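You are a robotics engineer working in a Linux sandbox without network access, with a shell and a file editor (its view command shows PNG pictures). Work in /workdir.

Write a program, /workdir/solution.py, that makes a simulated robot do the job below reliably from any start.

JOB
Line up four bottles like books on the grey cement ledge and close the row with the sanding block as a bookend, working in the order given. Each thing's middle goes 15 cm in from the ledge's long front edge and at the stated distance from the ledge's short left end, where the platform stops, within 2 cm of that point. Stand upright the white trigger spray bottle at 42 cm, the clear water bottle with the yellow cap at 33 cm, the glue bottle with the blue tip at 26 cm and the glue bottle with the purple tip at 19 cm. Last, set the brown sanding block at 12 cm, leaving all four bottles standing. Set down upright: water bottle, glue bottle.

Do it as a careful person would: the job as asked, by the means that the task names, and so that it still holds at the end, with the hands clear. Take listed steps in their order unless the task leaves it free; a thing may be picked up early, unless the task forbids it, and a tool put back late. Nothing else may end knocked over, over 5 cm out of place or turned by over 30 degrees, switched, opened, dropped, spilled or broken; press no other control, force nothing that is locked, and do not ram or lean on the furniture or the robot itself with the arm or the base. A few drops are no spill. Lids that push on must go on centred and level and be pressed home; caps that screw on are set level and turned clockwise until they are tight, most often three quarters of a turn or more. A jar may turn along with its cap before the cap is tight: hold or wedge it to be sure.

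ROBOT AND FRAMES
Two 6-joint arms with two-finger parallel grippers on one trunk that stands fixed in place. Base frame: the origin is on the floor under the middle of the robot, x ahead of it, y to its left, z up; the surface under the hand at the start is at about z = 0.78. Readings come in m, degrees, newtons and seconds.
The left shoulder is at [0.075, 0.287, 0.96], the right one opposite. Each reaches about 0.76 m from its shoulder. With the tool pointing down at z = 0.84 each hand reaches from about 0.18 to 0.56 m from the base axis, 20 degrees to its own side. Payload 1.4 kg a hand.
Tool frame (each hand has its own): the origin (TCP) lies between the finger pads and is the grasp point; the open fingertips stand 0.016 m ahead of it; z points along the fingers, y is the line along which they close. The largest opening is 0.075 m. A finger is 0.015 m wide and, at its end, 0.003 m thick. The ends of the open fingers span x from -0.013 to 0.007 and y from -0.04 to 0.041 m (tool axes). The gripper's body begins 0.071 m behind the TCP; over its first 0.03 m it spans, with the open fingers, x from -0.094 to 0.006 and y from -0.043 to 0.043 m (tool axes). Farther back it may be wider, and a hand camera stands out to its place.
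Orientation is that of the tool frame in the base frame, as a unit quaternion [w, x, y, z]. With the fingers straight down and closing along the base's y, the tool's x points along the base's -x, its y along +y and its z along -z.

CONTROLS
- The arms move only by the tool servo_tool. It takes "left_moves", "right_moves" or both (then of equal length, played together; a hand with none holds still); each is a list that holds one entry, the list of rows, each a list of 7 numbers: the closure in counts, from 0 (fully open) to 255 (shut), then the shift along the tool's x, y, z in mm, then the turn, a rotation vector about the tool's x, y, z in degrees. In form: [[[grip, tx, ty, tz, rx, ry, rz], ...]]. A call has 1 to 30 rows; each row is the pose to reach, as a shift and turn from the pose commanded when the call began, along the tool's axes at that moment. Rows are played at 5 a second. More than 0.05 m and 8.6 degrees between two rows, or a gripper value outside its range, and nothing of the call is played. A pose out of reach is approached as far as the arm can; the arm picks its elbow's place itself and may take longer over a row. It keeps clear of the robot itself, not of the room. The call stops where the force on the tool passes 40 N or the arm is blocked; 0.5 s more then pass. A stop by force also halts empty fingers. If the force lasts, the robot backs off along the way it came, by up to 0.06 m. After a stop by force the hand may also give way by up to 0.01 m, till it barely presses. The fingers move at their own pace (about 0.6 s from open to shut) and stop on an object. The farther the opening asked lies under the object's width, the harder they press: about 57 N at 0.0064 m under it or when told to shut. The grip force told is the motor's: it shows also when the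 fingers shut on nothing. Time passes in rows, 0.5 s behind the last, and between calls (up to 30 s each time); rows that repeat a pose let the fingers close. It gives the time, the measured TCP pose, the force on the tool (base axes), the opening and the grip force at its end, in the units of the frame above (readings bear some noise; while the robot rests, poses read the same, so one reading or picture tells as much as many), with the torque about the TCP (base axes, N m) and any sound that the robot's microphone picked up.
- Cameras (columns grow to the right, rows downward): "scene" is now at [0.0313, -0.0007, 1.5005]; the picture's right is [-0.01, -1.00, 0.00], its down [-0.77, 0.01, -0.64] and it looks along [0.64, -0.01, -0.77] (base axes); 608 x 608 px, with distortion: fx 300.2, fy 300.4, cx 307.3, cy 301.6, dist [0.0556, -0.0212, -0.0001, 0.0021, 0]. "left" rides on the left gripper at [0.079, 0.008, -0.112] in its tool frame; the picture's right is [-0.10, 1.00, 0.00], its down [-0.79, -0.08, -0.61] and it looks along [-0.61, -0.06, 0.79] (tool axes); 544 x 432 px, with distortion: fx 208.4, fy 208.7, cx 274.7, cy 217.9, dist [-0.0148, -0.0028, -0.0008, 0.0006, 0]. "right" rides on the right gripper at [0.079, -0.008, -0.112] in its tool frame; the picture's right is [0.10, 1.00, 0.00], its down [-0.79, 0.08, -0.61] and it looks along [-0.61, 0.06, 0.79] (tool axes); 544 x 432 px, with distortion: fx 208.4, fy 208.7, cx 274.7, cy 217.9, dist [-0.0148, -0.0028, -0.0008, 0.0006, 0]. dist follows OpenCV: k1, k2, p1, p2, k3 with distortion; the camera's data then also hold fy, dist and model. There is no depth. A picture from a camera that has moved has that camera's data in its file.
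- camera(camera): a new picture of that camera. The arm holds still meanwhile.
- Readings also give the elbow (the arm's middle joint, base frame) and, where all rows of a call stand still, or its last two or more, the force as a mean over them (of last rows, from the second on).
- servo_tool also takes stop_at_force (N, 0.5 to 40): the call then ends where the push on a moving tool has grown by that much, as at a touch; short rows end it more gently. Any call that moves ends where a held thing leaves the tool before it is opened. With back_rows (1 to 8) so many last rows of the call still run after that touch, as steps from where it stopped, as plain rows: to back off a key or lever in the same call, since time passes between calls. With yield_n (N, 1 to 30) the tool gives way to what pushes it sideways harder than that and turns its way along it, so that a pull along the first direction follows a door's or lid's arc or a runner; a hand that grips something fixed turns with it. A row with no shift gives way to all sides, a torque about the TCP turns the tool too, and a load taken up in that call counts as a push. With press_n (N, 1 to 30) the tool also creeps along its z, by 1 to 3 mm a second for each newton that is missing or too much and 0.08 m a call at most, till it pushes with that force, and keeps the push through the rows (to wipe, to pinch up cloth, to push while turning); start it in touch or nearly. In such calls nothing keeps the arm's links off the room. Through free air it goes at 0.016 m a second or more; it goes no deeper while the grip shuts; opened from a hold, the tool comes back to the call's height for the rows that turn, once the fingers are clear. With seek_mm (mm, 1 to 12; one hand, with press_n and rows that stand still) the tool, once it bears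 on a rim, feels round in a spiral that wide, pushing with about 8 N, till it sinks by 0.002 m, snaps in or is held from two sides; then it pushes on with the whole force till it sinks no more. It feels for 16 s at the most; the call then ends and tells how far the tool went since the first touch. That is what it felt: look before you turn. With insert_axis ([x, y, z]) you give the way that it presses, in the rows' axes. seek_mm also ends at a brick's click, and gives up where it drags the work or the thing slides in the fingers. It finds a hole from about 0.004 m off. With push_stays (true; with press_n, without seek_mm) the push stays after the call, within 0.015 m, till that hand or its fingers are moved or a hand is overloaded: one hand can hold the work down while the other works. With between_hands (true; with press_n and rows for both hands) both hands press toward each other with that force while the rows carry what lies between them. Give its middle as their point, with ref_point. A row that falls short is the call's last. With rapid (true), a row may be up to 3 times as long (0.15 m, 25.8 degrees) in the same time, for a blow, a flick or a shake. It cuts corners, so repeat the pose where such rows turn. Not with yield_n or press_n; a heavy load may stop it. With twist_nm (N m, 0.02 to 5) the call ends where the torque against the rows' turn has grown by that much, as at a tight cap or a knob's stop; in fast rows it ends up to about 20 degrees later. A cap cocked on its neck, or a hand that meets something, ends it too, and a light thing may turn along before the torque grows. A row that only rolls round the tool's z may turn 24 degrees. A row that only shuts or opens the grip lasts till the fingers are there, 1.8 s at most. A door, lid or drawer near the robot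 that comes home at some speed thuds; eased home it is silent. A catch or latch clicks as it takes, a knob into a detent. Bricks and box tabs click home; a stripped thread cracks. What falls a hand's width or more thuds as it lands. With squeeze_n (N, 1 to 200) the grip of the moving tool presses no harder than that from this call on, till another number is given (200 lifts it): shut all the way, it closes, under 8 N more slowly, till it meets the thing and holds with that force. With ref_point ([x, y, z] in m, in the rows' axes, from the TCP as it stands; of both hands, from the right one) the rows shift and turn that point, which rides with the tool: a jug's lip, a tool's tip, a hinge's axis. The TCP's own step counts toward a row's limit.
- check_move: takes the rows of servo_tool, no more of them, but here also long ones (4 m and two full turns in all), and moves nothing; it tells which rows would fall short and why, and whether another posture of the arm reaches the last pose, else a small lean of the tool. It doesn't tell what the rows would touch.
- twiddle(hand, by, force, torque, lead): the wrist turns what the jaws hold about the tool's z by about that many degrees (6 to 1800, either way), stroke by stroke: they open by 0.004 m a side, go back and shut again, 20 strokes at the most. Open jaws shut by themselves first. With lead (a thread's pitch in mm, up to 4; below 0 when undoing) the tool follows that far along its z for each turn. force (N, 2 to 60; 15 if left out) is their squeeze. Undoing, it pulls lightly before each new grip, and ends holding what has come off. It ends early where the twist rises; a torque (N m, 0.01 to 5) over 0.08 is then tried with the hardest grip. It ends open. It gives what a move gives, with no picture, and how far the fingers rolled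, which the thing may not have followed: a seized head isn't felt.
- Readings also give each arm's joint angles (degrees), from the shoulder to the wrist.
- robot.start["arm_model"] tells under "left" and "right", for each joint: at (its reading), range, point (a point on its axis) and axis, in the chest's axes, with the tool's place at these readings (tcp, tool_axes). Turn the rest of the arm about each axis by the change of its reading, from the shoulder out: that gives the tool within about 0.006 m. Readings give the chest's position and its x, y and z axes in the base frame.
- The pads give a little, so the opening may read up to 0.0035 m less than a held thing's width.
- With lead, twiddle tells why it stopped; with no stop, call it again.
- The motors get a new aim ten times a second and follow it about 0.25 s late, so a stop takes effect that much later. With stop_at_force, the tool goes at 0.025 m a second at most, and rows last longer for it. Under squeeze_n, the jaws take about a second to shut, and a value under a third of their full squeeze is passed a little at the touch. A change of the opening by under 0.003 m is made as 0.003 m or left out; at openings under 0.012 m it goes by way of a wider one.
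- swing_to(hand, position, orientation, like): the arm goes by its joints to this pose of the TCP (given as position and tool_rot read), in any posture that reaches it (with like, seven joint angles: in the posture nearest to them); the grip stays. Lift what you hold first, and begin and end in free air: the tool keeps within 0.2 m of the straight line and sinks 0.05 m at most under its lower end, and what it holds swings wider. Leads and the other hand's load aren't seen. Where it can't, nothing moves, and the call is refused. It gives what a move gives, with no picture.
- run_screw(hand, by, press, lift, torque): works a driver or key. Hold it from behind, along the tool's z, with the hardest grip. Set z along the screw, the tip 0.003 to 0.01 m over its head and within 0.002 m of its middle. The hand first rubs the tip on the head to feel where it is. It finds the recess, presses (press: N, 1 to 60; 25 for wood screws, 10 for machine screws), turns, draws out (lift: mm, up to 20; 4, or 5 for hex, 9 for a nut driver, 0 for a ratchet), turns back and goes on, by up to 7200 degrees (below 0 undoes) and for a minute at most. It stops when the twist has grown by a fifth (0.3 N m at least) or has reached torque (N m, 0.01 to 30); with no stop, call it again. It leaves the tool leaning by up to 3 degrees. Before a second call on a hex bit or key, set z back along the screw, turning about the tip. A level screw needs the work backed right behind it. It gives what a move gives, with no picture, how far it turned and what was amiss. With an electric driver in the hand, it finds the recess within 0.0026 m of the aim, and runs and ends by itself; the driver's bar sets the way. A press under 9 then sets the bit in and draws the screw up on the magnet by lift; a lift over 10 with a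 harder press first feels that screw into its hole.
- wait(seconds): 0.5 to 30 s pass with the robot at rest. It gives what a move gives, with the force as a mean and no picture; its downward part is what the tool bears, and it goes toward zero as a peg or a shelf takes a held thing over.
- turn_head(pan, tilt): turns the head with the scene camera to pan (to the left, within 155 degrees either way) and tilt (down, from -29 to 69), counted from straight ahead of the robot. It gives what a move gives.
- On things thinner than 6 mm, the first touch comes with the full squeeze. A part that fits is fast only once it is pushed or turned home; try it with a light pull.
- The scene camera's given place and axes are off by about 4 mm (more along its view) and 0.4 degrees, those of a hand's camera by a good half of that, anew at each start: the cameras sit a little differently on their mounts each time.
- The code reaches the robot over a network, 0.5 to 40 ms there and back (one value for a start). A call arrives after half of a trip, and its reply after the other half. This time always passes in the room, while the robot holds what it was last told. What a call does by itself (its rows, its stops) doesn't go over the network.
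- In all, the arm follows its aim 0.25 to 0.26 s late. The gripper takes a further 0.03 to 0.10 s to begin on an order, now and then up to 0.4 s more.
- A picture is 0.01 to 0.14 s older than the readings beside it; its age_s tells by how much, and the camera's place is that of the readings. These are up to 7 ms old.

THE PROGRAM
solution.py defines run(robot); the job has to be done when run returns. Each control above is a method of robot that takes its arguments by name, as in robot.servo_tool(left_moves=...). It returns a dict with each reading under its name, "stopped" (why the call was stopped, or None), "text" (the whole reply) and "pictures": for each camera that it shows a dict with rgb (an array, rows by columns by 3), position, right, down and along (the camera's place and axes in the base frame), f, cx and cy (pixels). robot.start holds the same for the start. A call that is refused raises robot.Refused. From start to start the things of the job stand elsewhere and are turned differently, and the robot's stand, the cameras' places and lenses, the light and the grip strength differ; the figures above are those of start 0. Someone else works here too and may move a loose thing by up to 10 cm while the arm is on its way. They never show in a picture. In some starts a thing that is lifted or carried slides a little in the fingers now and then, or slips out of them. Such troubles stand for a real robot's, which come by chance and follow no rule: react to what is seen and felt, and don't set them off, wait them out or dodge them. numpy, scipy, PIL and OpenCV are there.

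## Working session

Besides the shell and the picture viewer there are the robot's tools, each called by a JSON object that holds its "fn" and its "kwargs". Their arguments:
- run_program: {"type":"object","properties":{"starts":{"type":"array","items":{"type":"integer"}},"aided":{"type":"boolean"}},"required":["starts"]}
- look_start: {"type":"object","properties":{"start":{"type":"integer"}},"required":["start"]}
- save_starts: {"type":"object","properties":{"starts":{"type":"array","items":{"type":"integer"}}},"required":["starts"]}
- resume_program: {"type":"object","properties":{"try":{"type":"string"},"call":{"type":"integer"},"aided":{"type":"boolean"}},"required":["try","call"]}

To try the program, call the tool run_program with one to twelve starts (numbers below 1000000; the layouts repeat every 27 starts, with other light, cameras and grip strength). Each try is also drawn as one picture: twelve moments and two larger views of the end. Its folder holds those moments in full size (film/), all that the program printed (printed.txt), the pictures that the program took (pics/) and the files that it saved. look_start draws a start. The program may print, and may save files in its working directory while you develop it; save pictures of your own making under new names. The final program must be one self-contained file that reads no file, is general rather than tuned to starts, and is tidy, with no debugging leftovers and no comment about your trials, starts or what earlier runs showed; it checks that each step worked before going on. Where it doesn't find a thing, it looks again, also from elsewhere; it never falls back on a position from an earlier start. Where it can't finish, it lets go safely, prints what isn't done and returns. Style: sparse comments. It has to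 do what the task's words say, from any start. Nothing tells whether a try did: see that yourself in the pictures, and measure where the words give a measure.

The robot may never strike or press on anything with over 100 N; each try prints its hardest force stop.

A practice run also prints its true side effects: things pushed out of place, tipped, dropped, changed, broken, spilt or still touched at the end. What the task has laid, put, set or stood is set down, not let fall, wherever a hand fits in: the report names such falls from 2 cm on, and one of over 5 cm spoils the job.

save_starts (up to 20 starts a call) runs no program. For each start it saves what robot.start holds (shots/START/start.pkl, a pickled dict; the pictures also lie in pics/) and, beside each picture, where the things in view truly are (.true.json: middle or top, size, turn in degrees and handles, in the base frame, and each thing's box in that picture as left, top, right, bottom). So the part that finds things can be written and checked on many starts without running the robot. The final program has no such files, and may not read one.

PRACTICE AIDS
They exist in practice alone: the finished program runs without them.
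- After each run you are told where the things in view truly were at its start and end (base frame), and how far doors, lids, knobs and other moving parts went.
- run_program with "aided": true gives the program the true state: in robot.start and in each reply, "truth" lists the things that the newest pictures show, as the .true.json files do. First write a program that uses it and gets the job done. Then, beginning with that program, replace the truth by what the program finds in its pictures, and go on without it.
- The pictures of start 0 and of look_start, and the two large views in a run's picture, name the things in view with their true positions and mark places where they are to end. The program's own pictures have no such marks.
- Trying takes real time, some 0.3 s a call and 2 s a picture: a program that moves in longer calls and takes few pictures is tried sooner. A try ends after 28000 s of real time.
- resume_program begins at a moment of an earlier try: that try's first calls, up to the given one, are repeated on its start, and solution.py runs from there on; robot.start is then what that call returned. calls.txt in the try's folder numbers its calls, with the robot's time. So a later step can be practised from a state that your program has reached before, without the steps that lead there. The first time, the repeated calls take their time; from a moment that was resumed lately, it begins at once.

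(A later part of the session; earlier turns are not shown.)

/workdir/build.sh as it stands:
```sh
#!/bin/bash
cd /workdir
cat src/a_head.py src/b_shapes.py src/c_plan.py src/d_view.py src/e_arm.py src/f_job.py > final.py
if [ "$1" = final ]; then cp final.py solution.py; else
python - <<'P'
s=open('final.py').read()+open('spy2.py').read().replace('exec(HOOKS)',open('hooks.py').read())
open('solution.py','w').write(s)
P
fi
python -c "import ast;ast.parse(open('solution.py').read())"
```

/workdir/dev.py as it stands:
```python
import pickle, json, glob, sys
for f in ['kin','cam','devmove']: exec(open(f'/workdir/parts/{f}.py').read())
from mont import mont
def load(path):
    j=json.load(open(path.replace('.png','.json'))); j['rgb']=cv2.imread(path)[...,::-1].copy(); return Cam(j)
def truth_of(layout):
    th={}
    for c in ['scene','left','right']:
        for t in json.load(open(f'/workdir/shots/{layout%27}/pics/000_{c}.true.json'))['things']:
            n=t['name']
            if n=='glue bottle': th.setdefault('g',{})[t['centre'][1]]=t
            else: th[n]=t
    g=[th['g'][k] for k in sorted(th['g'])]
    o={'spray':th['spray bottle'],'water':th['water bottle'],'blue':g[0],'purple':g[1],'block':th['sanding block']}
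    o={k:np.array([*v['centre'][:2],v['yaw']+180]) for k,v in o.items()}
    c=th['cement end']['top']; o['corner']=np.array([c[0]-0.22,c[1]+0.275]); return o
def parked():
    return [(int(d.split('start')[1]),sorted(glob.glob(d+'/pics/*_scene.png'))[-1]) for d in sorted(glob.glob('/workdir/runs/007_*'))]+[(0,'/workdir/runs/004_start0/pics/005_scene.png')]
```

```bash
cd /workdir && cat src/e_arm.py src/f_job.py
```

```text
# ---------------------------------------------------------------- moving

GIVE = np.degrees(1 / np.array([80, 80, 80, 10, 10, 10]))
DRAG = np.array([0.2, 0.5, 0.35, 0.26, 0.2, 0.28])
# How far off may be: the six joints' zeros, the camera's turn and place on the hand, the arm's place in the scene.
DOUBTS = np.array([0.7, 1.6, 1.6, 2.6, 2, 2, 0.25, 0.25, 0.25, 0.0015, 0.002, 0.0015, 0.004, 0.003])


def tool_at(hand, joints):
    swing, lean, bend, nod, side, roll = np.radians(np.moveaxis(joints, -1, 0))[..., None]
    out, up = np.concatenate([np.cos(swing), np.sin(swing), 0 * swing], -1), np.array([0, 0, 1])

    def way(angle):
        return np.sin(angle) * out + np.cos(angle) * up

    dip = lean + bend + nod
    wrist = BASE[hand] + SHOULDER * out + UPPER_ARM * way(lean) + FOREARM * way(lean + bend - FOREARM_BEND) + LINK * way(dip)
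    z, normal = way(dip) * np.cos(side) + np.cross(up, out) * np.sin(side), way(dip + np.pi / 2)
    x = normal * np.cos(roll) - np.cross(z, normal) * np.sin(roll)
    axes = np.stack([x, np.cross(z, x), z], -1)
    return wrist - axes @ WRIST, axes


def sag(hand, joints):
    """How far each joint gives per newton hanging from the tool."""
    z = tool_at(hand, joints[..., None, :] + 0.01 * np.eye(7, 6))[0][..., 2]
    return (z[..., :6] - z[..., 6:]) / np.radians(0.01) * GIVE


def tool_read(reply, hand):
    w, x, y, z = reply[hand + '_tool_rot']
    return np.array(reply[hand + '_position']), Rotation.from_quat([x, y, z, w]).as_matrix()


class Calibration:
    """Where a hand truly is, learned from what its camera sees."""

    def __init__(self, hand, p, axes, view):
        self.hand, self.home = hand, posture(hand, p, axes)[0]
        self.mount = axes.T @ (view.p - p), axes.T @ view.axes
        self.errors, self.sightings = np.zeros(len(DOUBTS)), []

    def tool(self, joints, errors=None):
        errors = self.errors if errors is None else errors
        p, axes = tool_at(self.hand, joints + errors[:6])
        return p + np.r_[errors[12:], 0], axes

    def joints_for(self, poses):
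        return posture(self.hand, poses[..., :3] - np.r_[self.errors[12:], 0], tool_axes(poses))[0] - self.errors[:6]

    def cameras(self, joints, errors):
        p, axes = self.tool(joints, errors)
        return p + axes @ (self.mount[0] + errors[9:12]), axes @ Rotation.from_rotvec(errors[6:9], degrees=True).as_matrix() @ self.mount[1]

    def learn(self, view, tests):
        def misses(errors):
            at_home = tool_at(self.hand, self.home + np.outer([0, 1], errors[:6]))[0]
            seen = [test(p, axes) for (_, test), p, axes in zip(self.sightings, *self.cameras(joints, errors))]
            return np.concatenate([errors / DOUBTS, (at_home[1] - at_home[0]) / 0.005, *[w * s / (1 + s @ s / 6) ** 0.35 for w, s in zip(weights, seen)]])

        self.sightings = self.sightings[-50:] + [(view.joints, test) for test in tests]
        joints = np.array([q for q, _ in self.sightings])
        weights = 0.4 + 0.6 * 0.9 ** np.arange(len(joints))[::-1]
        self.errors = optimize.least_squares(misses, self.errors, x_scale=DOUBTS, ftol=1e-3).x
        view.p, view.axes = self.cameras(view.joints, self.errors)

    def level(self, view, opening):
        """Sets a picture straight by the room's edges, and learns from that."""
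        axes = view.axes @ self.mount[1].T
        p = view.p - axes @ self.mount[0]
        view.joints, _, arm = posture(self.hand, p, axes)
        view.hide(*arm_balls(p, axes, arm, opening))
        view.p, view.axes = self.cameras(view.joints, self.errors)
        turn, covariance = view.misalignment(3 if len(self.sightings) < 3 else 1.5)
        straight = Rotation.from_rotvec(turn).as_matrix() @ view.axes
        weights = np.linalg.cholesky(np.linalg.inv(covariance + np.radians(0.25) ** 2 * np.eye(3))).T
        self.learn(view, [lambda p, axes: weights @ (axes @ straight.T - straight @ axes.T)[[2, 0, 1], [1, 2, 0]] / 2])
        return view

    def sight(self, view, marks):
        """Learns from points whose places are known and whose rays, in the camera's axes, were seen."""
        def test(ray, point):
            return lambda p, axes: np.cross(axes @ ray, point - p) / (0.002 + 0.005 * np.linalg.norm(point - p))

        self.learn(view, [test(*mark) for mark in marks])


class Arm:
    """One arm. Its joints are soft, so each is told to go ahead by what load and friction will take."""

    def __init__(self, robot, hand):
        self.robot, self.hand = robot, hand
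        view = View(robot.start['pictures'][hand])
        self.calibration = Calibration(hand, *tool_read(robot.start, hand), view)
        self.trim, self.sense, self.load = np.zeros(6), np.zeros(6), 0.0
        self.opening, self.stopped = 0.075, None
        self.note(robot.start)
        self.calibration.level(view, self.width)
        self.resync(0)

    def note(self, reply):
        self.joints, self.width = posture(self.hand, *tool_read(reply, self.hand))[0], reply[self.hand + '_grip_width']

    def resync(self, lead):
        p, axes = self.calibration.tool(self.joints)
        self.pose = np.r_[p, np.degrees([np.arctan2(-axes[0, 1], axes[1, 1]), np.arctan2(-axes[2, 0], -axes[2, 2])])]
        self.wanted, self.command = self.joints, self.joints + lead

    def miss(self):
        return self.calibration.tool(self.joints)[0] - self.pose[:3]

    def balls(self):
        p, axes = self.calibration.tool(self.joints)
        arm = posture(self.hand, p, axes)[2]
        centres, radii = arm_balls(p, axes, arm, self.width)
        return np.vstack([centres, np.linspace(BASE[self.hand], arm[-1], 8)]), np.r_[radii + 0.004, [0.05] * 8]

    def look(self):
        return self.calibration.level(View(self.robot.camera(camera=self.hand)['pictures'][self.hand]), self.width)

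    def send(self, poses):
        """Plays the poses as rows; any change of load, trim or calibration is blended in. False if it was cut short."""
        joints = self.calibration.joints_for(np.vstack([self.pose, poses]))
        fade = np.linspace(1, 0, len(joints))[:, None]
        joints += fade * (self.wanted - joints[0])
        lead = self.trim + self.load * sag(self.hand, joints)
        for k, step in enumerate(np.diff(joints, axis=0, prepend=joints[:1])):
            self.sense = np.clip(self.sense + step / 0.25, -1, 1)
            lead[k] += DRAG * self.sense
        commands = joints + lead + fade * (self.command - joints[0] - lead[0])
        p, axes = tool_at(self.hand, commands)
        turns = Rotation.from_matrix(np.swapaxes(axes[:-1], 1, 2) @ axes[1:]).magnitude()
        parts = int(max(np.linalg.norm(np.diff(p, axis=0), axis=1).max() / 0.045, np.degrees(turns.max()) / 8)) + 1
        commands = np.concatenate([np.linspace(a, b, parts + 1)[1:] for a, b in zip(commands, commands[1:])])
        for piece in np.array_split(commands, (len(commands) + 29) // 30):
            p, axes = tool_at(self.hand, np.vstack([self.command, piece]))
            rows = np.c_[np.full(len(piece), round(255 * (1 - self.opening / 0.075))), (p[1:] - p[0]) @ axes[0] * 1000,
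                         Rotation.from_matrix(axes[0].T @ axes[1:]).as_rotvec(degrees=True)]
            reply = self.robot.servo_tool(**{self.hand + '_moves': [rows.round(3).tolist()]})
            self.note(reply)
            self.command, self.stopped = piece[-1], reply['stopped']
            if self.stopped:
                self.load = 0.0
                self.resync(0)
                return False
        self.pose, self.wanted = poses[-1].copy(), joints[-1]
        if any('out of reach' in key for key in reply) and np.linalg.norm(self.miss()) > 0.03:
            self.stopped = 'out of reach'
            self.resync(lead[-1])
        return not self.stopped

    def stay(self, rows=2):
        return self.send(np.tile(self.pose, (rows, 1)))

    def follow(self, path, step=0.036, turn=6.5):
        path = np.vstack([self.pose, path])
        change = np.diff(path, axis=0)
        clock = np.r_[0, np.cumsum(np.maximum(np.linalg.norm(change[:, :3], axis=1) / step,
                                              np.linalg.norm(change[:, 3:], axis=1) / turn) + 1e-6)]
        marks = np.linspace(0, clock[-1], int(clock[-1] / 26) + 2)
        for a, b in zip(marks, marks[1:]):
            n = np.arange(int(b - a) + 3)
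            pace = np.cumsum(np.minimum(np.minimum(n + 1, len(n) - n), 3))
            times = a + (b - a) * pace / pace[-1]
            if not self.send(np.stack([np.interp(times, clock, v) for v in path.T], -1)):
                return False
        return True

    def bear(self):
        """Learns from the joints' lag what the hand carries, and makes up for it."""
        for _ in range(5):
            give = sag(self.hand, self.joints)
            more = np.clip((self.wanted - self.joints) @ give / (give @ give + 0.02), -self.load, 2)
            if abs(more) < 0.3 or self.load + more > 12:
                break
            self.load += more
            if not self.stay(3):
                return False
        return self.settle()

    def settle(self, tries=3):
        """Takes up what lag is left, unless it is so large that something must be in the way."""
        for _ in range(tries):
            lag, miss = self.calibration.joints_for(self.pose) - self.joints, np.linalg.norm(self.miss())
            if miss < 0.002 and np.abs(lag).max() < 0.8 or miss > 0.03:
                break
            lag = self.wanted - self.joints
            sense = np.clip(self.sense + lag / 0.4, -1, 1)
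            self.trim = np.clip(self.trim + 0.7 * lag - 0.5 * DRAG * (sense - self.sense), -2.5, 2.5)
            self.sense = sense
            if not self.stay():
                return False
        return np.linalg.norm(self.miss()) < 0.008

    def open(self, opening):
        self.opening = opening
        return self.stay(1)

    def way_to(self, room, target):
        """A free way for the empty hand, high up where it can be."""
        def cost(poses):
            return room.arm_cost(self.hand, poses, self.opening) + np.clip((TOP + 0.31 - poses[..., 2]) / 0.1, 0, 1.5)

        allowed = max(BAD, cost(np.stack([self.pose, target])).max() + 5)
        for rise in (0.08, 0.14, 0.0, 0.2, 0.05, 0.12):
            knots = np.linspace(self.pose, target, 6)
            knots[1:-1, 2] = np.minimum(knots[1:-1, 2] + rise, TOP + 0.37)
            path, costs = route(cost, knots, np.array([0.05, 0.05, 0.04, 18, 14]), 90, 14)
            if costs.max() < allowed:
                return path
        raise Trouble(f'no free way for the {self.hand} hand')


# ---------------------------------------------------------------- the job

# The nozzle faces the robot and the glue bottles stand edge-on; the block is longer than its place, so the row gives a little.
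YAW = {'spray': 180, 'water': 0, 'blue': 0, 'purple': 0, 'block': 90}
YIELD = {'spray': 0.003, 'water': 0.003, 'blue': 0.005, 'purple': 0.01, 'block': -0.004}
LOOKOUTS = [('left', [0.4, 0.36, 1.12, -45, 62]), ('right', [0.4, -0.36, 1.12, 45, 62]),
            ('left', [0.3, 0.15, 1.12, -25, 55]), ('right', [0.3, -0.15, 1.12, 25, 55])]


class Job:
    def __init__(self, robot):
        self.robot = robot
        self.arms = {hand: Arm(robot, hand) for hand in BASE}
        self.room = self.planner = self.levelling = self.holding = self.standing = None
        self.sharp, self.placings, self.failures = set(), dict.fromkeys(ROW, 0), 0

    def overview(self):
        view = View(self.robot.camera(camera='scene')['pictures']['scene'])
        for arm in self.arms.values():
            view.hide(*arm.balls())
        if self.levelling is None:
            self.levelling = Rotation.from_rotvec(view.misalignment(0.5)[0]).as_matrix()
        view.axes = self.levelling @ view.axes
        return view

    def begin(self):
        for hand, arm in self.arms.items():
            x, y, z = arm.pose[:3] + [0, 0.06 * np.sign(BASE[hand][1]), 0.01]
            way = [[x, y, z, 0, 10], [x, y, max(z, TOP + 0.22), 0, 18], [x, y, TOP + 0.35, 0, 42], PARK[hand]]
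            if not (arm.open(0.02) and arm.follow(way, 0.03)):
                raise Trouble(f'the {hand} hand was stopped')
            arm.open(0.075)
            arm.settle()
            arm.look()
        for pan, tilt in (0, 53), (0, 53), (12, 58), (-12, 48):
            self.robot.turn_head(pan=pan, tilt=tilt)
            self.levelling = None
            corner = self.overview().corner()
            if corner is not None:
                break
        else:
            raise Trouble("the ledge's corner wasn't found")
        self.room = Room(corner, {}, Clutter(corner))
        self.planner = Planner({n: np.r_[corner + [ROW_DEPTH, -ROW[n] - YIELD[n]], YAW[n]] for n in ROW})

    def search(self, view, name):
        pose, quality = view.search(name, self.room.corner + [0, -0.9], self.room.corner + [0.52, 0])
        if quality > 0.25:
            self.room.things[name] = pose
        return quality > 0.25

    def update(self, view):
        """Follows the things in a scene picture; gives those that are not where they were."""
        moved = []
        for name, old in list(self.room.things.items()):
            if view.shows(self.room, name):
                pose, quality, _ = view.track(name, old, [0.01, 0.01, 4, 0])
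                if quality > 0.25:
                    self.room.things[name] = pose[:3]
                    self.sharp.add(name)
                elif not self.search(view, name):
                    del self.room.things[name]
                if name not in self.room.things or np.linalg.norm((self.room.things[name] - old)[:2]) > 0.012:
                    moved.append(name)
        return moved

    def survey(self):
        for attempt in range(2):
            view = self.overview()
            self.update(view)
            self.sharp |= {name for name in ROW if name not in self.room.things and self.search(view, name)}
            self.room.clutter.update(view, self.room.things)
            if len(self.room.things) == len(ROW):
                return
        for hand, lookout in LOOKOUTS:
            missing, arm = [name for name in ROW if name not in self.room.things], self.arms[hand]
            if missing:
                self.travel(arm, np.array(lookout, float))
                view = arm.look()
                self.sharp -= {name for name in missing if self.search(view, name)}
                self.travel(arm, PARK[hand])

    def error(self, name):
        if name not in self.room.things:
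            return np.inf
        return np.linalg.norm(self.room.things[name][:2] - self.planner.goals[name][:2])

    def undone(self):
        """What is still to be set, in order. A thing is set right before the next one's turn; later only if it must be."""
        todo = []
        for k, name in enumerate(ROW):
            settled = self.placings[name] > 2 or any(self.placings[later] for later in list(ROW)[k + 1:])
            if not self.placings[name] or self.error(name) > (0.014 if settled else 0.009):
                todo.append(name)
        return todo

    def travel(self, arm, target):
        for _ in range(3):
            if arm.follow(arm.way_to(self.room, target)):
                return
        raise Trouble(f'the {arm.hand} hand was stopped: {arm.stopped}')

    def aim(self, arm, name):
        """How far from its known place the hand's camera finds the thing, across its line of sight; None if it isn't there."""
        view, things = arm.look(), self.room.things
        marks = {n: view.bearing(n, things[n]) for n in things if n == name or view.shows(self.room, n)}
        if marks[name] is None:
            return None
        arm.calibration.sight(view, [mark for n, mark in marks.items() if mark and n in self.sharp])
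        ray, reach = view.axes @ marks[name][0], marks[name][1] - view.p
        return ray * (reach @ ray) - reach

    def approach(self, arm, name, way):
        """Follows the way to the thing, with a look before the last stretch. False if anything has been moved."""
        last = max((np.linalg.norm(way[:, :3] - way[-1, :3], axis=1) < 0.11).argmax(), 1)
        if not arm.follow(way[:last]) or self.update(self.overview()):
            return False
        view = arm.look()
        if view.shows(self.room, name) and view.bearing(name, self.room.things[name]) is None and not self.failures:
            return False
        if not arm.follow(way[last:], 0.025):
            return False
        arm.settle()
        return not self.update(self.overview())

    def take(self, arm, move):
        """Goes in by steps, looking before each, and closes the fingers on the thing. False if it was not to be had."""
        name, hold = move.name, move.hold
        for here, there in (hold.way, 0.028), (0.028, 0):
            off = self.aim(arm, name)
            if off is None or np.linalg.norm(off) > (0.01 if name in self.sharp and not self.failures else 0.03):
                return False
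            grasp = grasp_pose(hold, *self.room.things[name][:2], move.path[0, 2]) + np.r_[off, 0, 0]
            if not (arm.follow(backed_off(grasp, here), 0.006, 2) and arm.settle(2)):
                return False
            if not (arm.follow(backed_off(grasp, there), 0.012) and np.linalg.norm(arm.miss()) < 0.011):
                return False
        return arm.settle(2) and arm.open(0) and abs(arm.width - hold.width) < 0.008

    def bring(self, arm, move):
        """Lifts the thing just clear, carries it, and sets it down. False if it got away."""
        name, hold, free = move.name, move.hold, self.room.without(move.name)
        self.standing = arm.pose[2], arm.trim
        up = np.array([0, 0, LIFT + arm.pose[2] - TOP - hold.z, 0, 0])

        def poses(path):
            return grasp_pose(hold, *np.moveaxis(path, -1, 0)) + up

        def cost(path):
            return free.arm_cost(arm.hand, poses(path), hold.width) + free.thing_cost(name, path - [0, 0, move.turn])

        def held():
            return not arm.stopped and abs(arm.width - hold.width) < 0.01

        knots = np.stack([np.interp(np.linspace(0, 1, 8), np.linspace(0, 1, len(move.path)), v) for v in move.path.T], -1)
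        knots[0, :2] = self.room.things[name][:2]
        path = route(cost, knots, np.array([0.012, 0.012, 8]) * min(1, len(move.path) / 6))[0]
        arm.load = SOLID[name].weight
        for step in (lambda: arm.follow(arm.pose + [0, 0, LIFT, 0, 0], 0.004), arm.bear,
                     lambda: arm.follow(poses(path), 0.014, 5), arm.settle):
            step()
            if not held():
                break
        arrived = held()
        self.set_down(arm, move)
        return arrived and held()

    def set_down(self, arm, move):
        height, trim = self.standing
        if not arm.stopped:
            arm.follow(np.r_[arm.pose[:2], height, arm.pose[3:]], 0.004)
        arm.trim, arm.load = trim, 0.0
        if not arm.stopped:
            arm.send(np.linspace(arm.pose, arm.pose - [0, 0, 0.002, 0, 0], 6))
        place = arm.pose[:2] + move.hold.back * about_z(arm.pose[3])[:2, 0]
        self.room.things[move.name] = np.r_[place, arm.pose[3] - move.turn]

    def withdraw(self, arm, hold):
        arm.open(hold.opening)
        arm.follow(backed_off(arm.pose, hold.way), 0.015)
        self.travel(arm, PARK[arm.hand])

    def carry(self, move):
        arm, hold = self.arms[move.hand], move.hold
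        arm.open(hold.opening)
        way = arm.way_to(self.room, backed_off(grasp_pose(hold, *move.path[0]), hold.way))
        if self.approach(arm, move.name, way) and self.take(arm, move):
            self.failures, self.holding = 0, move
            if self.bring(arm, move) and np.allclose(move.path[-1, :2], self.planner.goals[move.name][:2]):
                self.placings[move.name] += 1
            self.holding = None
            self.withdraw(arm, hold)
        else:
            self.failures += 1
            if self.failures > 1:
                self.planner.shun(move)
            arm.open(hold.opening)
            reached = np.linalg.norm(way[:, :3] - arm.pose[:3], axis=1).argmin()
            if not arm.follow(way[reached::-1], 0.02):
                self.travel(arm, PARK[arm.hand])

    def work(self):
        self.begin()
        for _ in range(30):
            self.survey()
            todo = self.undone()
            if not todo:
                return
            lost = [name for name in todo if name not in self.room.things]
            if lost:
                raise Trouble(f"the {TITLE[lost[0]]} wasn't found standing on the ledge")
            move = self.planner.next_move(self.room, todo)
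            if move is None:
                self.planner = Planner(self.planner.goals)
                move = self.planner.next_move(self.room, todo)
            if move is None:
                raise Trouble(f'no way was found to bring the {TITLE[todo[0]]}')
            self.carry(move)
        raise Trouble('too many tries')

    def give_up(self):
        """Sets down what is held, right where it is, and takes the hands away."""
        if self.holding:
            arm, hold = self.arms[self.holding.hand], self.holding.hold
            self.set_down(arm, self.holding)
            self.withdraw(arm, hold)
        for hand, arm in self.arms.items():
            if self.room and np.linalg.norm(arm.pose[:3] - PARK[hand][:3]) > 0.03:
                arm.open(0.075)
                self.travel(arm, PARK[hand])


def run(robot):
    job = Job(robot)
    for step in job.work, job.give_up:
        try:
            step()
            break
        except (Trouble, robot.Refused) as trouble:
            print('Stopped:', trouble)
    left = job.undone() if job.planner else list(ROW)
    print('Not done: ' + ', '.join(TITLE[name] for name in left) if left else 'The row is complete.')
```

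```bash
cd /workdir && ./build.sh && cat rep.py && cat spy2.py hooks.py
```

```text
import sys,glob,pickle,re,numpy as np
from dev import truth_of
ROW={'spray':.42,'water':.33,'blue':.26,'purple':.19,'block':.12}
for d in sorted(glob.glob('runs/'+sys.argv[1]),key=lambda d:(d[:8],int(d.split('start')[1]))):
    s=int(d.split('start')[1]); c=truth_of(s)['corner']; L=open(d+'/detail.txt').read().splitlines()
    log=pickle.load(open(d+'/log.pkl','rb')); T=log[-1][4]
    err={n[:3]:np.round((np.array(T[n]['centre'][:2])-(c+[.15,-ROW[n]]))*1000).astype(int).tolist() for n in ROW if n in T}
    seq=' '.join(l.split()[4][:3]+l.split()[5][0]+l.split()[6] if l.startswith('CARRY') else 'X' for l in L if l.startswith('CARRY') or 'take False' in l or 'bring False' in l or 'approach False' in l)
    print(d[5:],str(err).replace("'",'').replace(', ',','),'|',seq)
    for l in [l for l in L if '!!' in l][:6]: print(l[:150])
    for l in L:
        if l.startswith('  slide'):
            v=eval(l.split('slide')[1].split('foot')[0])
            if max(v)>4 or int(l.split()[-1])>3: print(l.replace(', ',','))


# ======== development wrapper
import pickle, builtins, time, traceback
def note(*a):
    with open('detail.txt','a') as f: builtins.print(*a,file=f)
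def mm(v): return np.round(np.asarray(v,float)*1000).astype(int).tolist()
class Spy:
    def __init__(s, r):
        s.r=r; s.start=r.start; s.log=[]; s.tag=''; s.truth={}; s.Refused=r.Refused; s.held=None; s.n=0; s.t=0; s.take(r.start)
    def take(s, rep):
        s.t=rep.get('time_s',s.t)
        T=rep.get('truth') or []
        if isinstance(T,dict): T=T['things']
        glue=[t for t in T if t['name']=='glue bottle']
        for t in T:
            n={'spray bottle':'spray','water bottle':'water','sanding block':'block'}.get(t['name'],t['name'])
            if n=='glue bottle':
                c=np.array(t['centre'][:2])
                if 'blue' in s.truth and 'purple' in s.truth:
                    d={k:np.linalg.norm(np.array(s.truth[k]['centre'][:2])-c) for k in ['blue','purple']}
                    n=min(d,key=d.get)
                    if s.held in d:
                        o='blue' if s.held=='purple' else 'purple'
                        n=o if d[o]<0.02 else s.held
                    elif len(glue)==2 and d[n]>0.003:
                        o=[g for g in glue if g is not t][0]
                        e={k:np.linalg.norm(np.array(s.truth[k]['centre'][:2])-o['centre'][:2]) for k in d}
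                        if min(e.values())<0.003: n=max(e,key=e.get)
                else: n='blue' if round(t['centre'][1]*100)%5==4 else 'purple'
            if n in ROW and n in s.truth and n!=s.held:
                d=np.subtract(t['centre'],s.truth[n]['centre'])
                if np.linalg.norm(d)>0.004 or abs(t['tilt']-s.truth[n]['tilt'])>2: note(f'   !! {n} moved {mm(d)} tilt {t["tilt"]} in {s.tag} call {s.n} t {s.t}')
            s.truth[n]=t
    def __getattr__(s,name):
        def f(**kw):
            rep=getattr(s.r,name)(**kw); s.n+=1; s.take(rep)
            if rep.get('stopped'): note(f'   !! STOP in {s.tag} call {s.n}:',rep['stopped'][:150])
            s.log.append((s.tag,name,kw,{k:v for k,v in rep.items() if k not in('pictures','truth')},dict(s.truth),s.held))
            return rep
        return f
    def vs(s,n,pose):
        if n not in s.truth: return mm(pose[:2])+[round(pose[2])]
        t=s.truth[n]; return mm(pose[:2]-np.array(t['centre'][:2]))+[round(wrap(pose[2]-t['yaw']-180,SOLID[n].period))]
    def tr(s,n):
        if n not in s.truth: return ''
        t=s.truth[n]; return f"true {mm(t['centre'][:2])} foot {mm([t['foot_top_z'][0]-TOP])[0]} yaw {round(wrap(t['yaw']+180))} tilt {t['tilt']}"
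def spy_on(cls,name,before=None,after=None):
    old=getattr(cls,name)
    def f(self,*a,**k):
        tag=SPY.tag; SPY.tag=tag+'/'+name
        if before: before(self,*a,**k)
        try: r=old(self,*a,**k)
        finally: SPY.tag=tag
        if after: after(self,r,*a,**k)
        return r
    setattr(cls,name,f)
exec(HOOKS)
_run=run
def run(robot):
    global SPY
    SPY=Spy(robot); t0=time.process_time()
    try: _run(SPY)
    except Exception: builtins.print(traceback.format_exc()[-700:])
    finally:
        pickle.dump(SPY.log,open('log.pkl','wb'))
        builtins.print(f'calls {SPY.n} time {SPY.t:.0f} cpu {time.process_time()-t0:.0f}')
def _held(n): SPY.held=n
spy_on(Job,'begin',after=lambda j,r: note('corner',mm(j.room.corner), mm(j.room.corner-(np.array(SPY.truth['cement end']['top'][:2])+[-.22,.275])) if 'cement end' in SPY.truth else ''))
spy_on(Job,'survey',after=lambda j,r: note(f'survey t{SPY.t:.0f}',{n:SPY.vs(n,p) for n,p in j.room.things.items()},'err',{n:mm([j.error(n)])[0] for n in j.room.things if j.placings[n]}))
spy_on(Job,'carry',before=lambda j,m: note(f'CARRY call {SPY.n} t{SPY.t:.0f}',m.name,m.hand,m.hold.pitch,'turn',m.turn,mm(m.path[0,:2]),round(m.path[0,2]),'->',mm(m.path[-1,:2]),round(m.path[-1,2]),'cost',round(m.cost,1)),after=lambda j,r,m:(_held(None),note('  left at',SPY.tr(m.name))))
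spy_on(Job,'aim',after=lambda j,r,arm,n: note('  aim',None if r is None else mm(r),'n',len(arm.calibration.sightings),'miss',mm(arm.miss()),'errs',np.round(arm.calibration.errors[:6],1).tolist(),mm(arm.calibration.errors[12:])))
spy_on(Job,'take',after=lambda j,r,arm,m: (note('  take',r,'width',arm.width,'miss',mm(arm.miss()),SPY.tr(m.name)),_held(m.name if r else None)))
spy_on(Job,'bring',after=lambda j,r,arm,m: note('  bring',r,'width',arm.width,'miss',mm(arm.miss()),SPY.tr(m.name),'believed',SPY.vs(m.name,j.room.things[m.name])))
spy_on(Job,'travel')
spy_on(Arm,'bear',after=lambda a,r: note('  bear',r,round(a.load,1),'miss',mm(a.miss()),SPY.tr(SPY.held)))
spy_on(Arm,'settle')

spy_on(Job,'approach',after=lambda j,r,arm,n,way: r or note('  approach False',SPY.tr(n)))
SLIDE=[]
def _slide(a,r,poses):
    if SPY.held and 'bring' in SPY.tag and not a.stopped:
        t=SPY.truth[SPY.held]; p,A=a.calibration.tool(a.joints); c=np.array(t['centre'])
        SLIDE.append((round((p[2]-c[2])*1000),round((t['foot_top_z'][0]-TOP)*1000),t['tilt']))
spy_on(Arm,'send',after=_slide)
spy_on(Job,'bring',before=lambda *a: SLIDE.clear(),after=lambda *a: SLIDE and note('  slide',[s[0]-SLIDE[0][0] for s in SLIDE],'foot',[s[1] for s in SLIDE],'tilt',max(s[2] for s in SLIDE)))
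```

{"fn": "run_program", "kwargs": {"starts": [16,44,18,19,20,21,22,23,24,25,26], "aided": true}}

```text
start 16: the simulator could not run this start; take another

start 44: the program did not end by itself; ended at 92 s after 51 calls; force stops 0; side effects: glue bottle is still touched; picture: runs/018_start44/film.png
truly, at the start (base frame, m): spray bottle middle [0.486, -0.259, 0.915], turned -90.0 degrees; cement end top [0.56, 0.08, 0.78], turned -90.0 degrees; water bottle middle [0.609, -0.128, 0.886], turned 2.0 degrees; glue bottle middle [0.63, -0.01, 0.867], turned -90.0 degrees; glue bottle middle [0.63, 0.1, 0.867], turned -90.0 degrees; sanding block middle [0.412, 0.134, 0.795], turned -90.0 degrees; spray bottle trigger middle [0.486, -0.223, 1.005], turned to -0.0 degrees (shut 0.0, open 20.0); paint brush middle [0.48, -0.35, 0.788], turned 0.0 degrees; lid middle [0.609, -0.128, 0.99], turned 2.0 degrees; rubber stamp middle [0.66, -0.41, 0.819], turned -75.0 degrees
truly, at the end (base frame, m): spray bottle middle [0.486, -0.259, 0.915], turned -90.0 degrees; cement end top [0.56, 0.08, 0.78], turned -90.0 degrees; water bottle middle [0.609, -0.128, 0.886], turned 2.0 degrees; glue bottle middle [0.63, -0.011, 0.868], turned -90.0 degrees; glue bottle middle [0.63, 0.1, 0.867], turned -90.0 degrees; sanding block middle [0.458, 0.292, 0.795], turned -75.0 degrees; lid middle [0.609, -0.128, 0.99], turned 2.0 degrees; spray bottle trigger middle [0.486, -0.223, 1.005], turned to -0.0 degrees (shut 0.0, open 20.0); ink pad middle [0.69, -0.26, 0.788], turned -90.0 degrees; paste tin middle [0.885, 0.03, 0.794], turned -90.0 degrees; mortar lump middle [0.847, -0.276, 0.783], turned -90.0 degrees; mortar crumb middle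 [0.983, -0.096, 0.779], turned -90.0 degrees; paint brush middle [0.48, -0.35, 0.788], turned 0.0 degrees; rubber stamp middle [0.66, -0.41, 0.819], turned -75.0 degrees; tile shard middle [0.973, -0.216, 0.775], turned -90.0 degrees; tile shard middle [0.841, -0.347, 0.775], turned -90.0 degrees
truly, parts that move: spray bottle trigger turns from 0 (shut) to 20 (open) degrees: -0 at the start, -0 to -0 on the way, -0 at the end

start 18: the program ran to its end; ended at 398 s after 203 calls; force stops 0; side effects: none; picture: runs/018_start18/film.png
truly, at the start (base frame, m): spray bottle middle [0.412, -0.202, 0.915], turned -90.0 degrees; cement end top [0.56, 0.08, 0.78], turned -90.0 degrees; water bottle middle [0.593, -0.106, 0.886], turned -92.0 degrees; glue bottle middle [0.63, -0.01, 0.867], turned -90.0 degrees; glue bottle middle [0.63, 0.1, 0.867], turned -90.0 degrees; sanding block middle [0.367, 0.168, 0.795], turned -90.0 degrees; spray bottle trigger middle [0.412, -0.165, 1.005], turned to -0.0 degrees (shut 0.0, open 20.0); paint brush middle [0.48, -0.35, 0.788], turned 0.0 degrees; lid middle [0.593, -0.106, 0.99], turned -92.0 degrees; rubber stamp middle [0.66, -0.41, 0.819], turned -75.0 degrees
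truly, at the end (base frame, m): spray bottle middle [0.498, -0.058, 0.915], turned 0.0 degrees; cement end top [0.56, 0.08, 0.78], turned -90.0 degrees; water bottle middle [0.491, 0.019, 0.886], turned -166.0 degrees; glue bottle middle [0.492, 0.097, 0.868], turned 180.0 degrees; glue bottle middle [0.49, 0.162, 0.868], turned 175.0 degrees; sanding block middle [0.493, 0.239, 0.795], turned -90.0 degrees; paint brush middle [0.48, -0.35, 0.788], turned 0.0 degrees
truly, parts that move: spray bottle trigger turns from 0 (shut) to 20 (open) degrees: -0 at the start, -0 to -0 on the way, -0 at the end
The row is complete.
calls 203 time 398 cpu 116

start 19: the program ran to its end; ended at 67 s after 34 calls; force stops 0; side effects: none; picture: runs/018_start19/film.png
truly, at the start (base frame, m): spray bottle middle [0.502, -0.191, 0.915], turned -90.0 degrees; cement end top [0.56, 0.08, 0.78], turned -90.0 degrees; water bottle middle [0.603, -0.133, 0.886], turned -91.0 degrees; glue bottle middle [0.63, -0.01, 0.867], turned -90.0 degrees; glue bottle middle [0.63, 0.1, 0.867], turned -90.0 degrees; sanding block middle [0.399, 0.062, 0.795], turned -90.0 degrees; paint brush middle [0.48, -0.35, 0.788], turned 0.0 degrees; spray bottle trigger middle [0.502, -0.155, 1.005], turned to -0.0 degrees (shut 0.0, open 20.0); lid middle [0.603, -0.133, 0.99], turned -91.0 degrees
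truly, at the end (base frame, m): spray bottle middle [0.502, -0.191, 0.915], turned -90.0 degrees; cement end top [0.56, 0.08, 0.78], turned -90.0 degrees; water bottle middle [0.603, -0.133, 0.886], turned -91.0 degrees; glue bottle middle [0.63, -0.01, 0.867], turned -90.0 degrees; glue bottle middle [0.63, 0.1, 0.867], turned -90.0 degrees; sanding block middle [0.461, 0.29, 0.795], turned -72.0 degrees; paint brush middle [0.48, -0.35, 0.788], turned 0.0 degrees; spray bottle trigger middle [0.502, -0.155, 1.005], turned to -0.0 degrees (shut 0.0, open 20.0)
truly, parts that move: spray bottle trigger turns from 0 (shut) to 20 (open) degrees: -0 at the start, -0 to -0 on the way, -0 at the end
Stopped: no way was found to bring the spray bottle
Not done: spray bottle, water bottle, blue-tipped glue bottle, purple-tipped glue bottle, sanding block
calls 34 time 67 cpu 118

start 20: the program ran to its end; ended at 84 s after 41 calls; force stops 0; side effects: none; picture: runs/018_start20/film.png
truly, at the start (base frame, m): spray bottle middle [0.566, -0.218, 0.915], turned -90.0 degrees; cement end top [0.61, 0.08, 0.78], turned -90.0 degrees; water bottle middle [0.67, -0.12, 0.886], turned -90.0 degrees; glue bottle middle [0.68, -0.01, 0.867], turned -90.0 degrees; glue bottle middle [0.68, 0.1, 0.867], turned -90.0 degrees; sanding block middle [0.436, 0.131, 0.795], turned -90.0 degrees; paint brush middle [0.53, -0.35, 0.788], turned 0.0 degrees; spray bottle trigger middle [0.566, -0.181, 1.005], turned to -0.0 degrees (shut 0.0, open 20.0)
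truly, at the end (base frame, m): spray bottle middle [0.566, -0.218, 0.915], turned -90.0 degrees; cement end top [0.61, 0.08, 0.78], turned -90.0 degrees; water bottle middle [0.67, -0.12, 0.886], turned -90.0 degrees; glue bottle middle [0.68, -0.01, 0.867], turned -90.0 degrees; glue bottle middle [0.68, 0.1, 0.867], turned -90.0 degrees; sanding block middle [0.481, 0.285, 0.795], turned -74.0 degrees; spray bottle trigger middle [0.566, -0.181, 1.005], turned to -0.0 degrees (shut 0.0, open 20.0); paint brush middle [0.53, -0.35, 0.788], turned 0.0 degrees
truly, parts that move: spray bottle trigger turns from 0 (shut) to 20 (open) degrees: -0 at the start, -0 to -0 on the way, -0 at the end
Stopped: no way was found to bring the spray bottle
Not done: spray bottle, water bottle, blue-tipped glue bottle, purple-tipped glue bottle, sanding block
calls 41 time 72 cpu 103

start 21: the program ran to its end; ended at 1066 s after 418 calls; force stops 0; side effects: none; picture: runs/018_start21/film.png
truly, at the start (base frame, m): spray bottle middle [0.447, -0.148, 0.915], turned -90.0 degrees; cement end top [0.56, 0.08, 0.78], turned -90.0 degrees; water bottle middle [0.619, -0.104, 0.886], turned -88.0 degrees; glue bottle middle [0.63, -0.01, 0.867], turned -90.0 degrees; glue bottle middle [0.63, 0.1, 0.867], turned -90.0 degrees; sanding block middle [0.404, 0.199, 0.795], turned -90.0 degrees; spray bottle trigger middle [0.447, -0.111, 1.005], turned to -0.0 degrees (shut 0.0, open 20.0); paint brush middle [0.48, -0.35, 0.788], turned 0.0 degrees; lid middle [0.619, -0.104, 0.99], turned -88.0 degrees; rubber stamp middle [0.66, -0.41, 0.819], turned -75.0 degrees
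truly, at the end (base frame, m): spray bottle middle [0.484, -0.064, 0.915], turned 0.0 degrees; cement end top [0.56, 0.08, 0.78], turned -90.0 degrees; water bottle middle [0.49, 0.026, 0.886], turned -130.0 degrees; glue bottle middle [0.63, -0.01, 0.867], turned -90.0 degrees; glue bottle middle [0.63, 0.1, 0.867], turned -90.0 degrees; sanding block middle [0.404, 0.199, 0.795], turned -90.0 degrees; paint brush middle [0.48, -0.35, 0.788], turned 0.0 degrees
truly, parts that move: spray bottle trigger turns from 0 (shut) to 20 (open) degrees: -0 at the start, -0 to -0 on the way, -0 at the end
Stopped: too many tries
Not done: blue-tipped glue bottle, purple-tipped glue bottle, sanding block
calls 418 time 1066 cpu 504

start 22: the program ran to its end; ended at 520 s after 284 calls; force stops 0; side effects: none; picture: runs/018_start22/film.png
truly, at the start (base frame, m): spray bottle middle [0.431, -0.161, 0.915], turned -90.0 degrees; cement end top [0.56, 0.13, 0.78], turned -90.0 degrees; water bottle middle [0.692, -0.037, 0.886], turned -180.0 degrees; glue bottle middle [0.63, 0.04, 0.867], turned -90.0 degrees; glue bottle middle [0.63, 0.15, 0.867], turned -90.0 degrees; sanding block middle [0.4, 0.216, 0.795], turned -90.0 degrees; paint brush middle [0.48, -0.3, 0.788], turned 0.0 degrees; spray bottle trigger middle [0.431, -0.125, 1.005], turned to -0.0 degrees (shut 0.0, open 20.0); rubber stamp middle [0.66, -0.36, 0.819], turned -75.0 degrees; ink pad middle [0.69, -0.21, 0.788], turned -90.0 degrees; lid middle [0.692, -0.037, 0.99], turned -180.0 degrees; tile shard middle [0.841, -0.297, 0.775], turned -90.0 degrees
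truly, at the end (base frame, m): spray bottle middle [0.49, -0.01, 0.915], turned 0.0 degrees; water bottle middle [0.489, 0.08, 0.886], turned -164.0 degrees; glue bottle middle [0.488, 0.146, 0.868], turned -180.0 degrees; glue bottle middle [0.488, 0.212, 0.867], turned -10.0 degrees; sanding block middle [0.49, 0.293, 0.795], turned -91.0 degrees; paint brush middle [0.48, -0.3, 0.788], turned 0.0 degrees
truly, parts that move: spray bottle trigger turns from 0 (shut) to 20 (open) degrees: -0 at the start, -0 to -0 on the way, -0 at the end
The row is complete.
calls 284 time 520 cpu 131

start 23: the program ran to its end; ended at 589 s after 306 calls; force stops 0; side effects: none; picture: runs/018_start23/film.png
truly, at the start (base frame, m): spray bottle middle [0.474, -0.091, 0.915], turned -90.0 degrees; cement end top [0.56, 0.13, 0.78], turned -90.0 degrees; water bottle middle [0.722, -0.045, 0.886], turned -175.0 degrees; glue bottle middle [0.63, 0.04, 0.867], turned -90.0 degrees; glue bottle middle [0.63, 0.15, 0.867], turned -90.0 degrees; sanding block middle [0.388, 0.134, 0.795], turned -90.0 degrees; paint brush middle [0.48, -0.3, 0.788], turned 0.0 degrees; rubber stamp middle [0.66, -0.36, 0.819], turned -75.0 degrees; spray bottle trigger middle [0.474, -0.055, 1.005], turned to -0.0 degrees (shut 0.0, open 20.0); ink pad middle [0.69, -0.21, 0.788], turned -90.0 degrees; lid middle [0.722, -0.045, 0.99], turned -175.0 degrees; tile shard middle [0.841, -0.297, 0.775], turned -90.0 degrees
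truly, at the end (base frame, m): spray bottle middle [0.491, -0.02, 0.915], turned -1.0 degrees; cement end top [0.56, 0.13, 0.78], turned -90.0 degrees; water bottle middle [0.493, 0.074, 0.886], turned -131.0 degrees; glue bottle middle [0.495, 0.146, 0.868], turned 177.0 degrees; glue bottle middle [0.494, 0.21, 0.868], turned 176.0 degrees; sanding block middle [0.497, 0.29, 0.795], turned -90.0 degrees; paint brush middle [0.48, -0.3, 0.788], turned 0.0 degrees
truly, parts that move: spray bottle trigger turns from 0 (shut) to 20 (open) degrees: -0 at the start, -0 to -0 on the way, -0 at the end
The row is complete.
calls 306 time 588 cpu 160

start 24: the program ran to its end; ended at 534 s after 283 calls; force stops 0; side effects: none; picture: runs/018_start24/film.png
truly, at the start (base frame, m): spray bottle middle [0.433, -0.261, 0.915], turned -90.0 degrees; cement end top [0.56, 0.08, 0.78], turned -90.0 degrees; water bottle middle [0.636, -0.118, 0.886], turned -85.0 degrees; glue bottle middle [0.63, -0.01, 0.867], turned -90.0 degrees; glue bottle middle [0.63, 0.1, 0.867], turned -90.0 degrees; sanding block middle [0.412, 0.128, 0.795], turned -90.0 degrees; spray bottle trigger middle [0.433, -0.224, 1.005], turned to -0.0 degrees (shut 0.0, open 20.0); paint brush middle [0.48, -0.35, 0.788], turned 0.0 degrees; rubber stamp middle [0.66, -0.41, 0.819], turned -75.0 degrees
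truly, at the end (base frame, m): spray bottle middle [0.494, -0.065, 0.915], turned 0.0 degrees; cement end top [0.56, 0.08, 0.78], turned -90.0 degrees; water bottle middle [0.491, 0.03, 0.886], turned -143.0 degrees; glue bottle middle [0.492, 0.097, 0.867], turned 180.0 degrees; glue bottle middle [0.494, 0.166, 0.867], turned 173.0 degrees; sanding block middle [0.496, 0.243, 0.795], turned -90.0 degrees; paint brush middle [0.48, -0.35, 0.788], turned 0.0 degrees
truly, parts that move: spray bottle trigger turns from 0 (shut) to 20 (open) degrees: -0 at the start, -0 to -0 on the way, -0 at the end
The row is complete.
calls 283 time 534 cpu 151

start 25: the program ran to its end; ended at 475 s after 261 calls; force stops 0; side effects: none; picture: runs/018_start25/film.png
truly, at the start (base frame, m): spray bottle middle [0.456, -0.191, 0.915], turned -90.0 degrees; cement end top [0.56, 0.03, 0.78], turned -90.0 degrees; water bottle middle [0.663, -0.163, 0.886], turned -1.0 degrees; glue bottle middle [0.63, -0.06, 0.867], turned -90.0 degrees; glue bottle middle [0.63, 0.05, 0.867], turned -90.0 degrees; sanding block middle [0.399, 0.088, 0.795], turned -90.0 degrees; paint brush middle [0.48, -0.4, 0.788], turned 0.0 degrees; spray bottle trigger middle [0.456, -0.155, 1.005], turned to -0.0 degrees (shut 0.0, open 20.0)
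truly, at the end (base frame, m): spray bottle middle [0.486, -0.114, 0.915], turned 0.0 degrees; water bottle middle [0.497, -0.024, 0.886], turned -45.0 degrees; glue bottle middle [0.488, 0.047, 0.867], turned -174.0 degrees; glue bottle middle [0.49, 0.11, 0.867], turned 176.0 degrees; sanding block middle [0.492, 0.191, 0.795], turned -89.0 degrees; paint brush middle [0.48, -0.4, 0.788], turned 0.0 degrees; spray bottle trigger middle [0.45, -0.114, 1.005], turned to -0.0 degrees (shut 0.0, open 20.0)
truly, parts that move: spray bottle trigger turns from 0 (shut) to 20 (open) degrees: -0 at the start, -0 to -0 on the way, -0 at the end
The row is complete.
calls 261 time 475 cpu 137

start 26: the program ran to its end; ended at 522 s after 273 calls; force stops 0; side effects: none; picture: runs/018_start26/film.png
truly, at the start (base frame, m): spray bottle middle [0.451, -0.158, 0.915], turned -90.0 degrees; cement end top [0.56, 0.13, 0.78], turned -90.0 degrees; water bottle middle [0.6, -0.09, 0.886], turned -94.0 degrees; glue bottle middle [0.63, 0.04, 0.867], turned -90.0 degrees; glue bottle middle [0.63, 0.15, 0.867], turned -90.0 degrees; sanding block middle [0.384, 0.214, 0.795], turned -90.0 degrees; paint brush middle [0.48, -0.3, 0.788], turned 0.0 degrees; spray bottle trigger middle [0.451, -0.122, 1.005], turned to -0.0 degrees (shut 0.0, open 20.0); rubber stamp middle [0.66, -0.36, 0.819], turned -75.0 degrees; ink pad middle [0.69, -0.21, 0.788], turned -90.0 degrees; lid middle [0.6, -0.09, 0.99], turned -94.0 degrees; tile shard middle [0.841, -0.297, 0.775], turned -90.0 degrees
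truly, at the end (base frame, m): spray bottle middle [0.488, -0.014, 0.915], turned -1.0 degrees; cement end top [0.56, 0.13, 0.78], turned -90.0 degrees; water bottle middle [0.49, 0.079, 0.886], turned -93.0 degrees; glue bottle middle [0.489, 0.149, 0.868], turned 172.0 degrees; glue bottle middle [0.489, 0.21, 0.867], turned -10.0 degrees; sanding block middle [0.416, 0.121, 0.795], turned -90.0 degrees; paint brush middle [0.48, -0.3, 0.788], turned 0.0 degrees
truly, parts that move: spray bottle trigger turns from 0 (shut) to 20 (open) degrees: -0 at the start, -0 to -0 on the way, -0 at the end
Stopped: no way was found to bring the sanding block
Not done: sanding block
calls 273 time 522 cpu 146
```

```bash
cd /workdir; ls runs/018_start44 runs/018_start16; cat runs/018_start44/printed.txt; cat runs/018_start44/detail.txt; tail -5 runs/018_start44/calls.txt | cut -c1-200; free -m; cat /sys/fs/cgroup/memory.events 2>/dev/null; cat /sys/fs/cgroup/memory.peak /sys/fs/cgroup/memory.max 2>/dev/null; df -h /workdir
```

```text
runs/018_start16:
detail.txt
pics
printed.txt
solution.py

runs/018_start44:
calls.txt
detail.txt
film
film.png
pics
printed.txt
solution.py
corner [342, 361] [2, 6]
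survey t16 {'spray': [2, -4, 0], 'water': [3, -1, -2], 'blue': [3, 0, -5], 'purple': [4, 1, 5], 'block': [-1, 1, -1]} err {}
CARRY call 14 t16 block left 40 turn 0 [411, 135] -91 -> [462, 290] -75 cost 1.9
  aim [3, 0, 1] n 6 miss [-8, 1, -3] errs [-0.1, -2.4, 1.9, -3.5, 1.0, -1.2] [-4, 0]
  aim [2, 0, 1] n 9 miss [-2, 0, 0] errs [-0.1, -2.3, 2.1, -3.7, 1.0, -1.1] [-5, 0]
  take True width 0.0612 miss [-1, -2, 1] true [410, 134] foot 0 yaw 90 tilt 0
  bear True 0.5 miss [-1, -1, 0] true [409, 134] foot 16 yaw 90 tilt 0
  bring True width 0.0612 miss [0, -1, 3] true [458, 292] foot 0 yaw 105 tilt 0 believed [4, -2, 0]
  slide [0, 1, 0, 1] foot [16, 16, 0, 0] tilt 1
  left at true [458, 292] foot 0 yaw 105 tilt 0
survey t66 {'spray': [2, -4, 1], 'water': [3, -1, -2], 'blue': [3, 0, -5], 'purple': [4, 1, 5], 'block': [0, 2, 0]} err {}
CARRY call 35 t66 blue left 65 turn 75 [633, -10] -20 -> [522, 141] -60 cost 1.3
  aim [1, 2, 2] n 14 miss [-2, -5, -2] errs [-0.3, -1.8, 1.8, -3.7, 0.9, -1.2] [-5, -1]
  aim [1, 3, 1] n 17 miss [-1, -1, 4] errs [-0.4, -1.7, 1.7, -3.6, 0.9, -1.1] [-6, -1]
  take True width 0.0288 miss [0, 0, 2] true [630, -11] foot 0 yaw 90 tilt 0
47 87.3 s camera
48 88.8 s servo_tool
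49 89.7 s servo_tool
50 91.2 s servo_tool
51 92.3 s servo_tool
               total        used        free      shared  buff/cache   available
Mem:            3984         344        3577          13         287        3640
Swap:              0           0           0
Filesystem      Size  Used Avail Use% Mounted on
/dev/vda        252G  2.9G   79G   4% /
```

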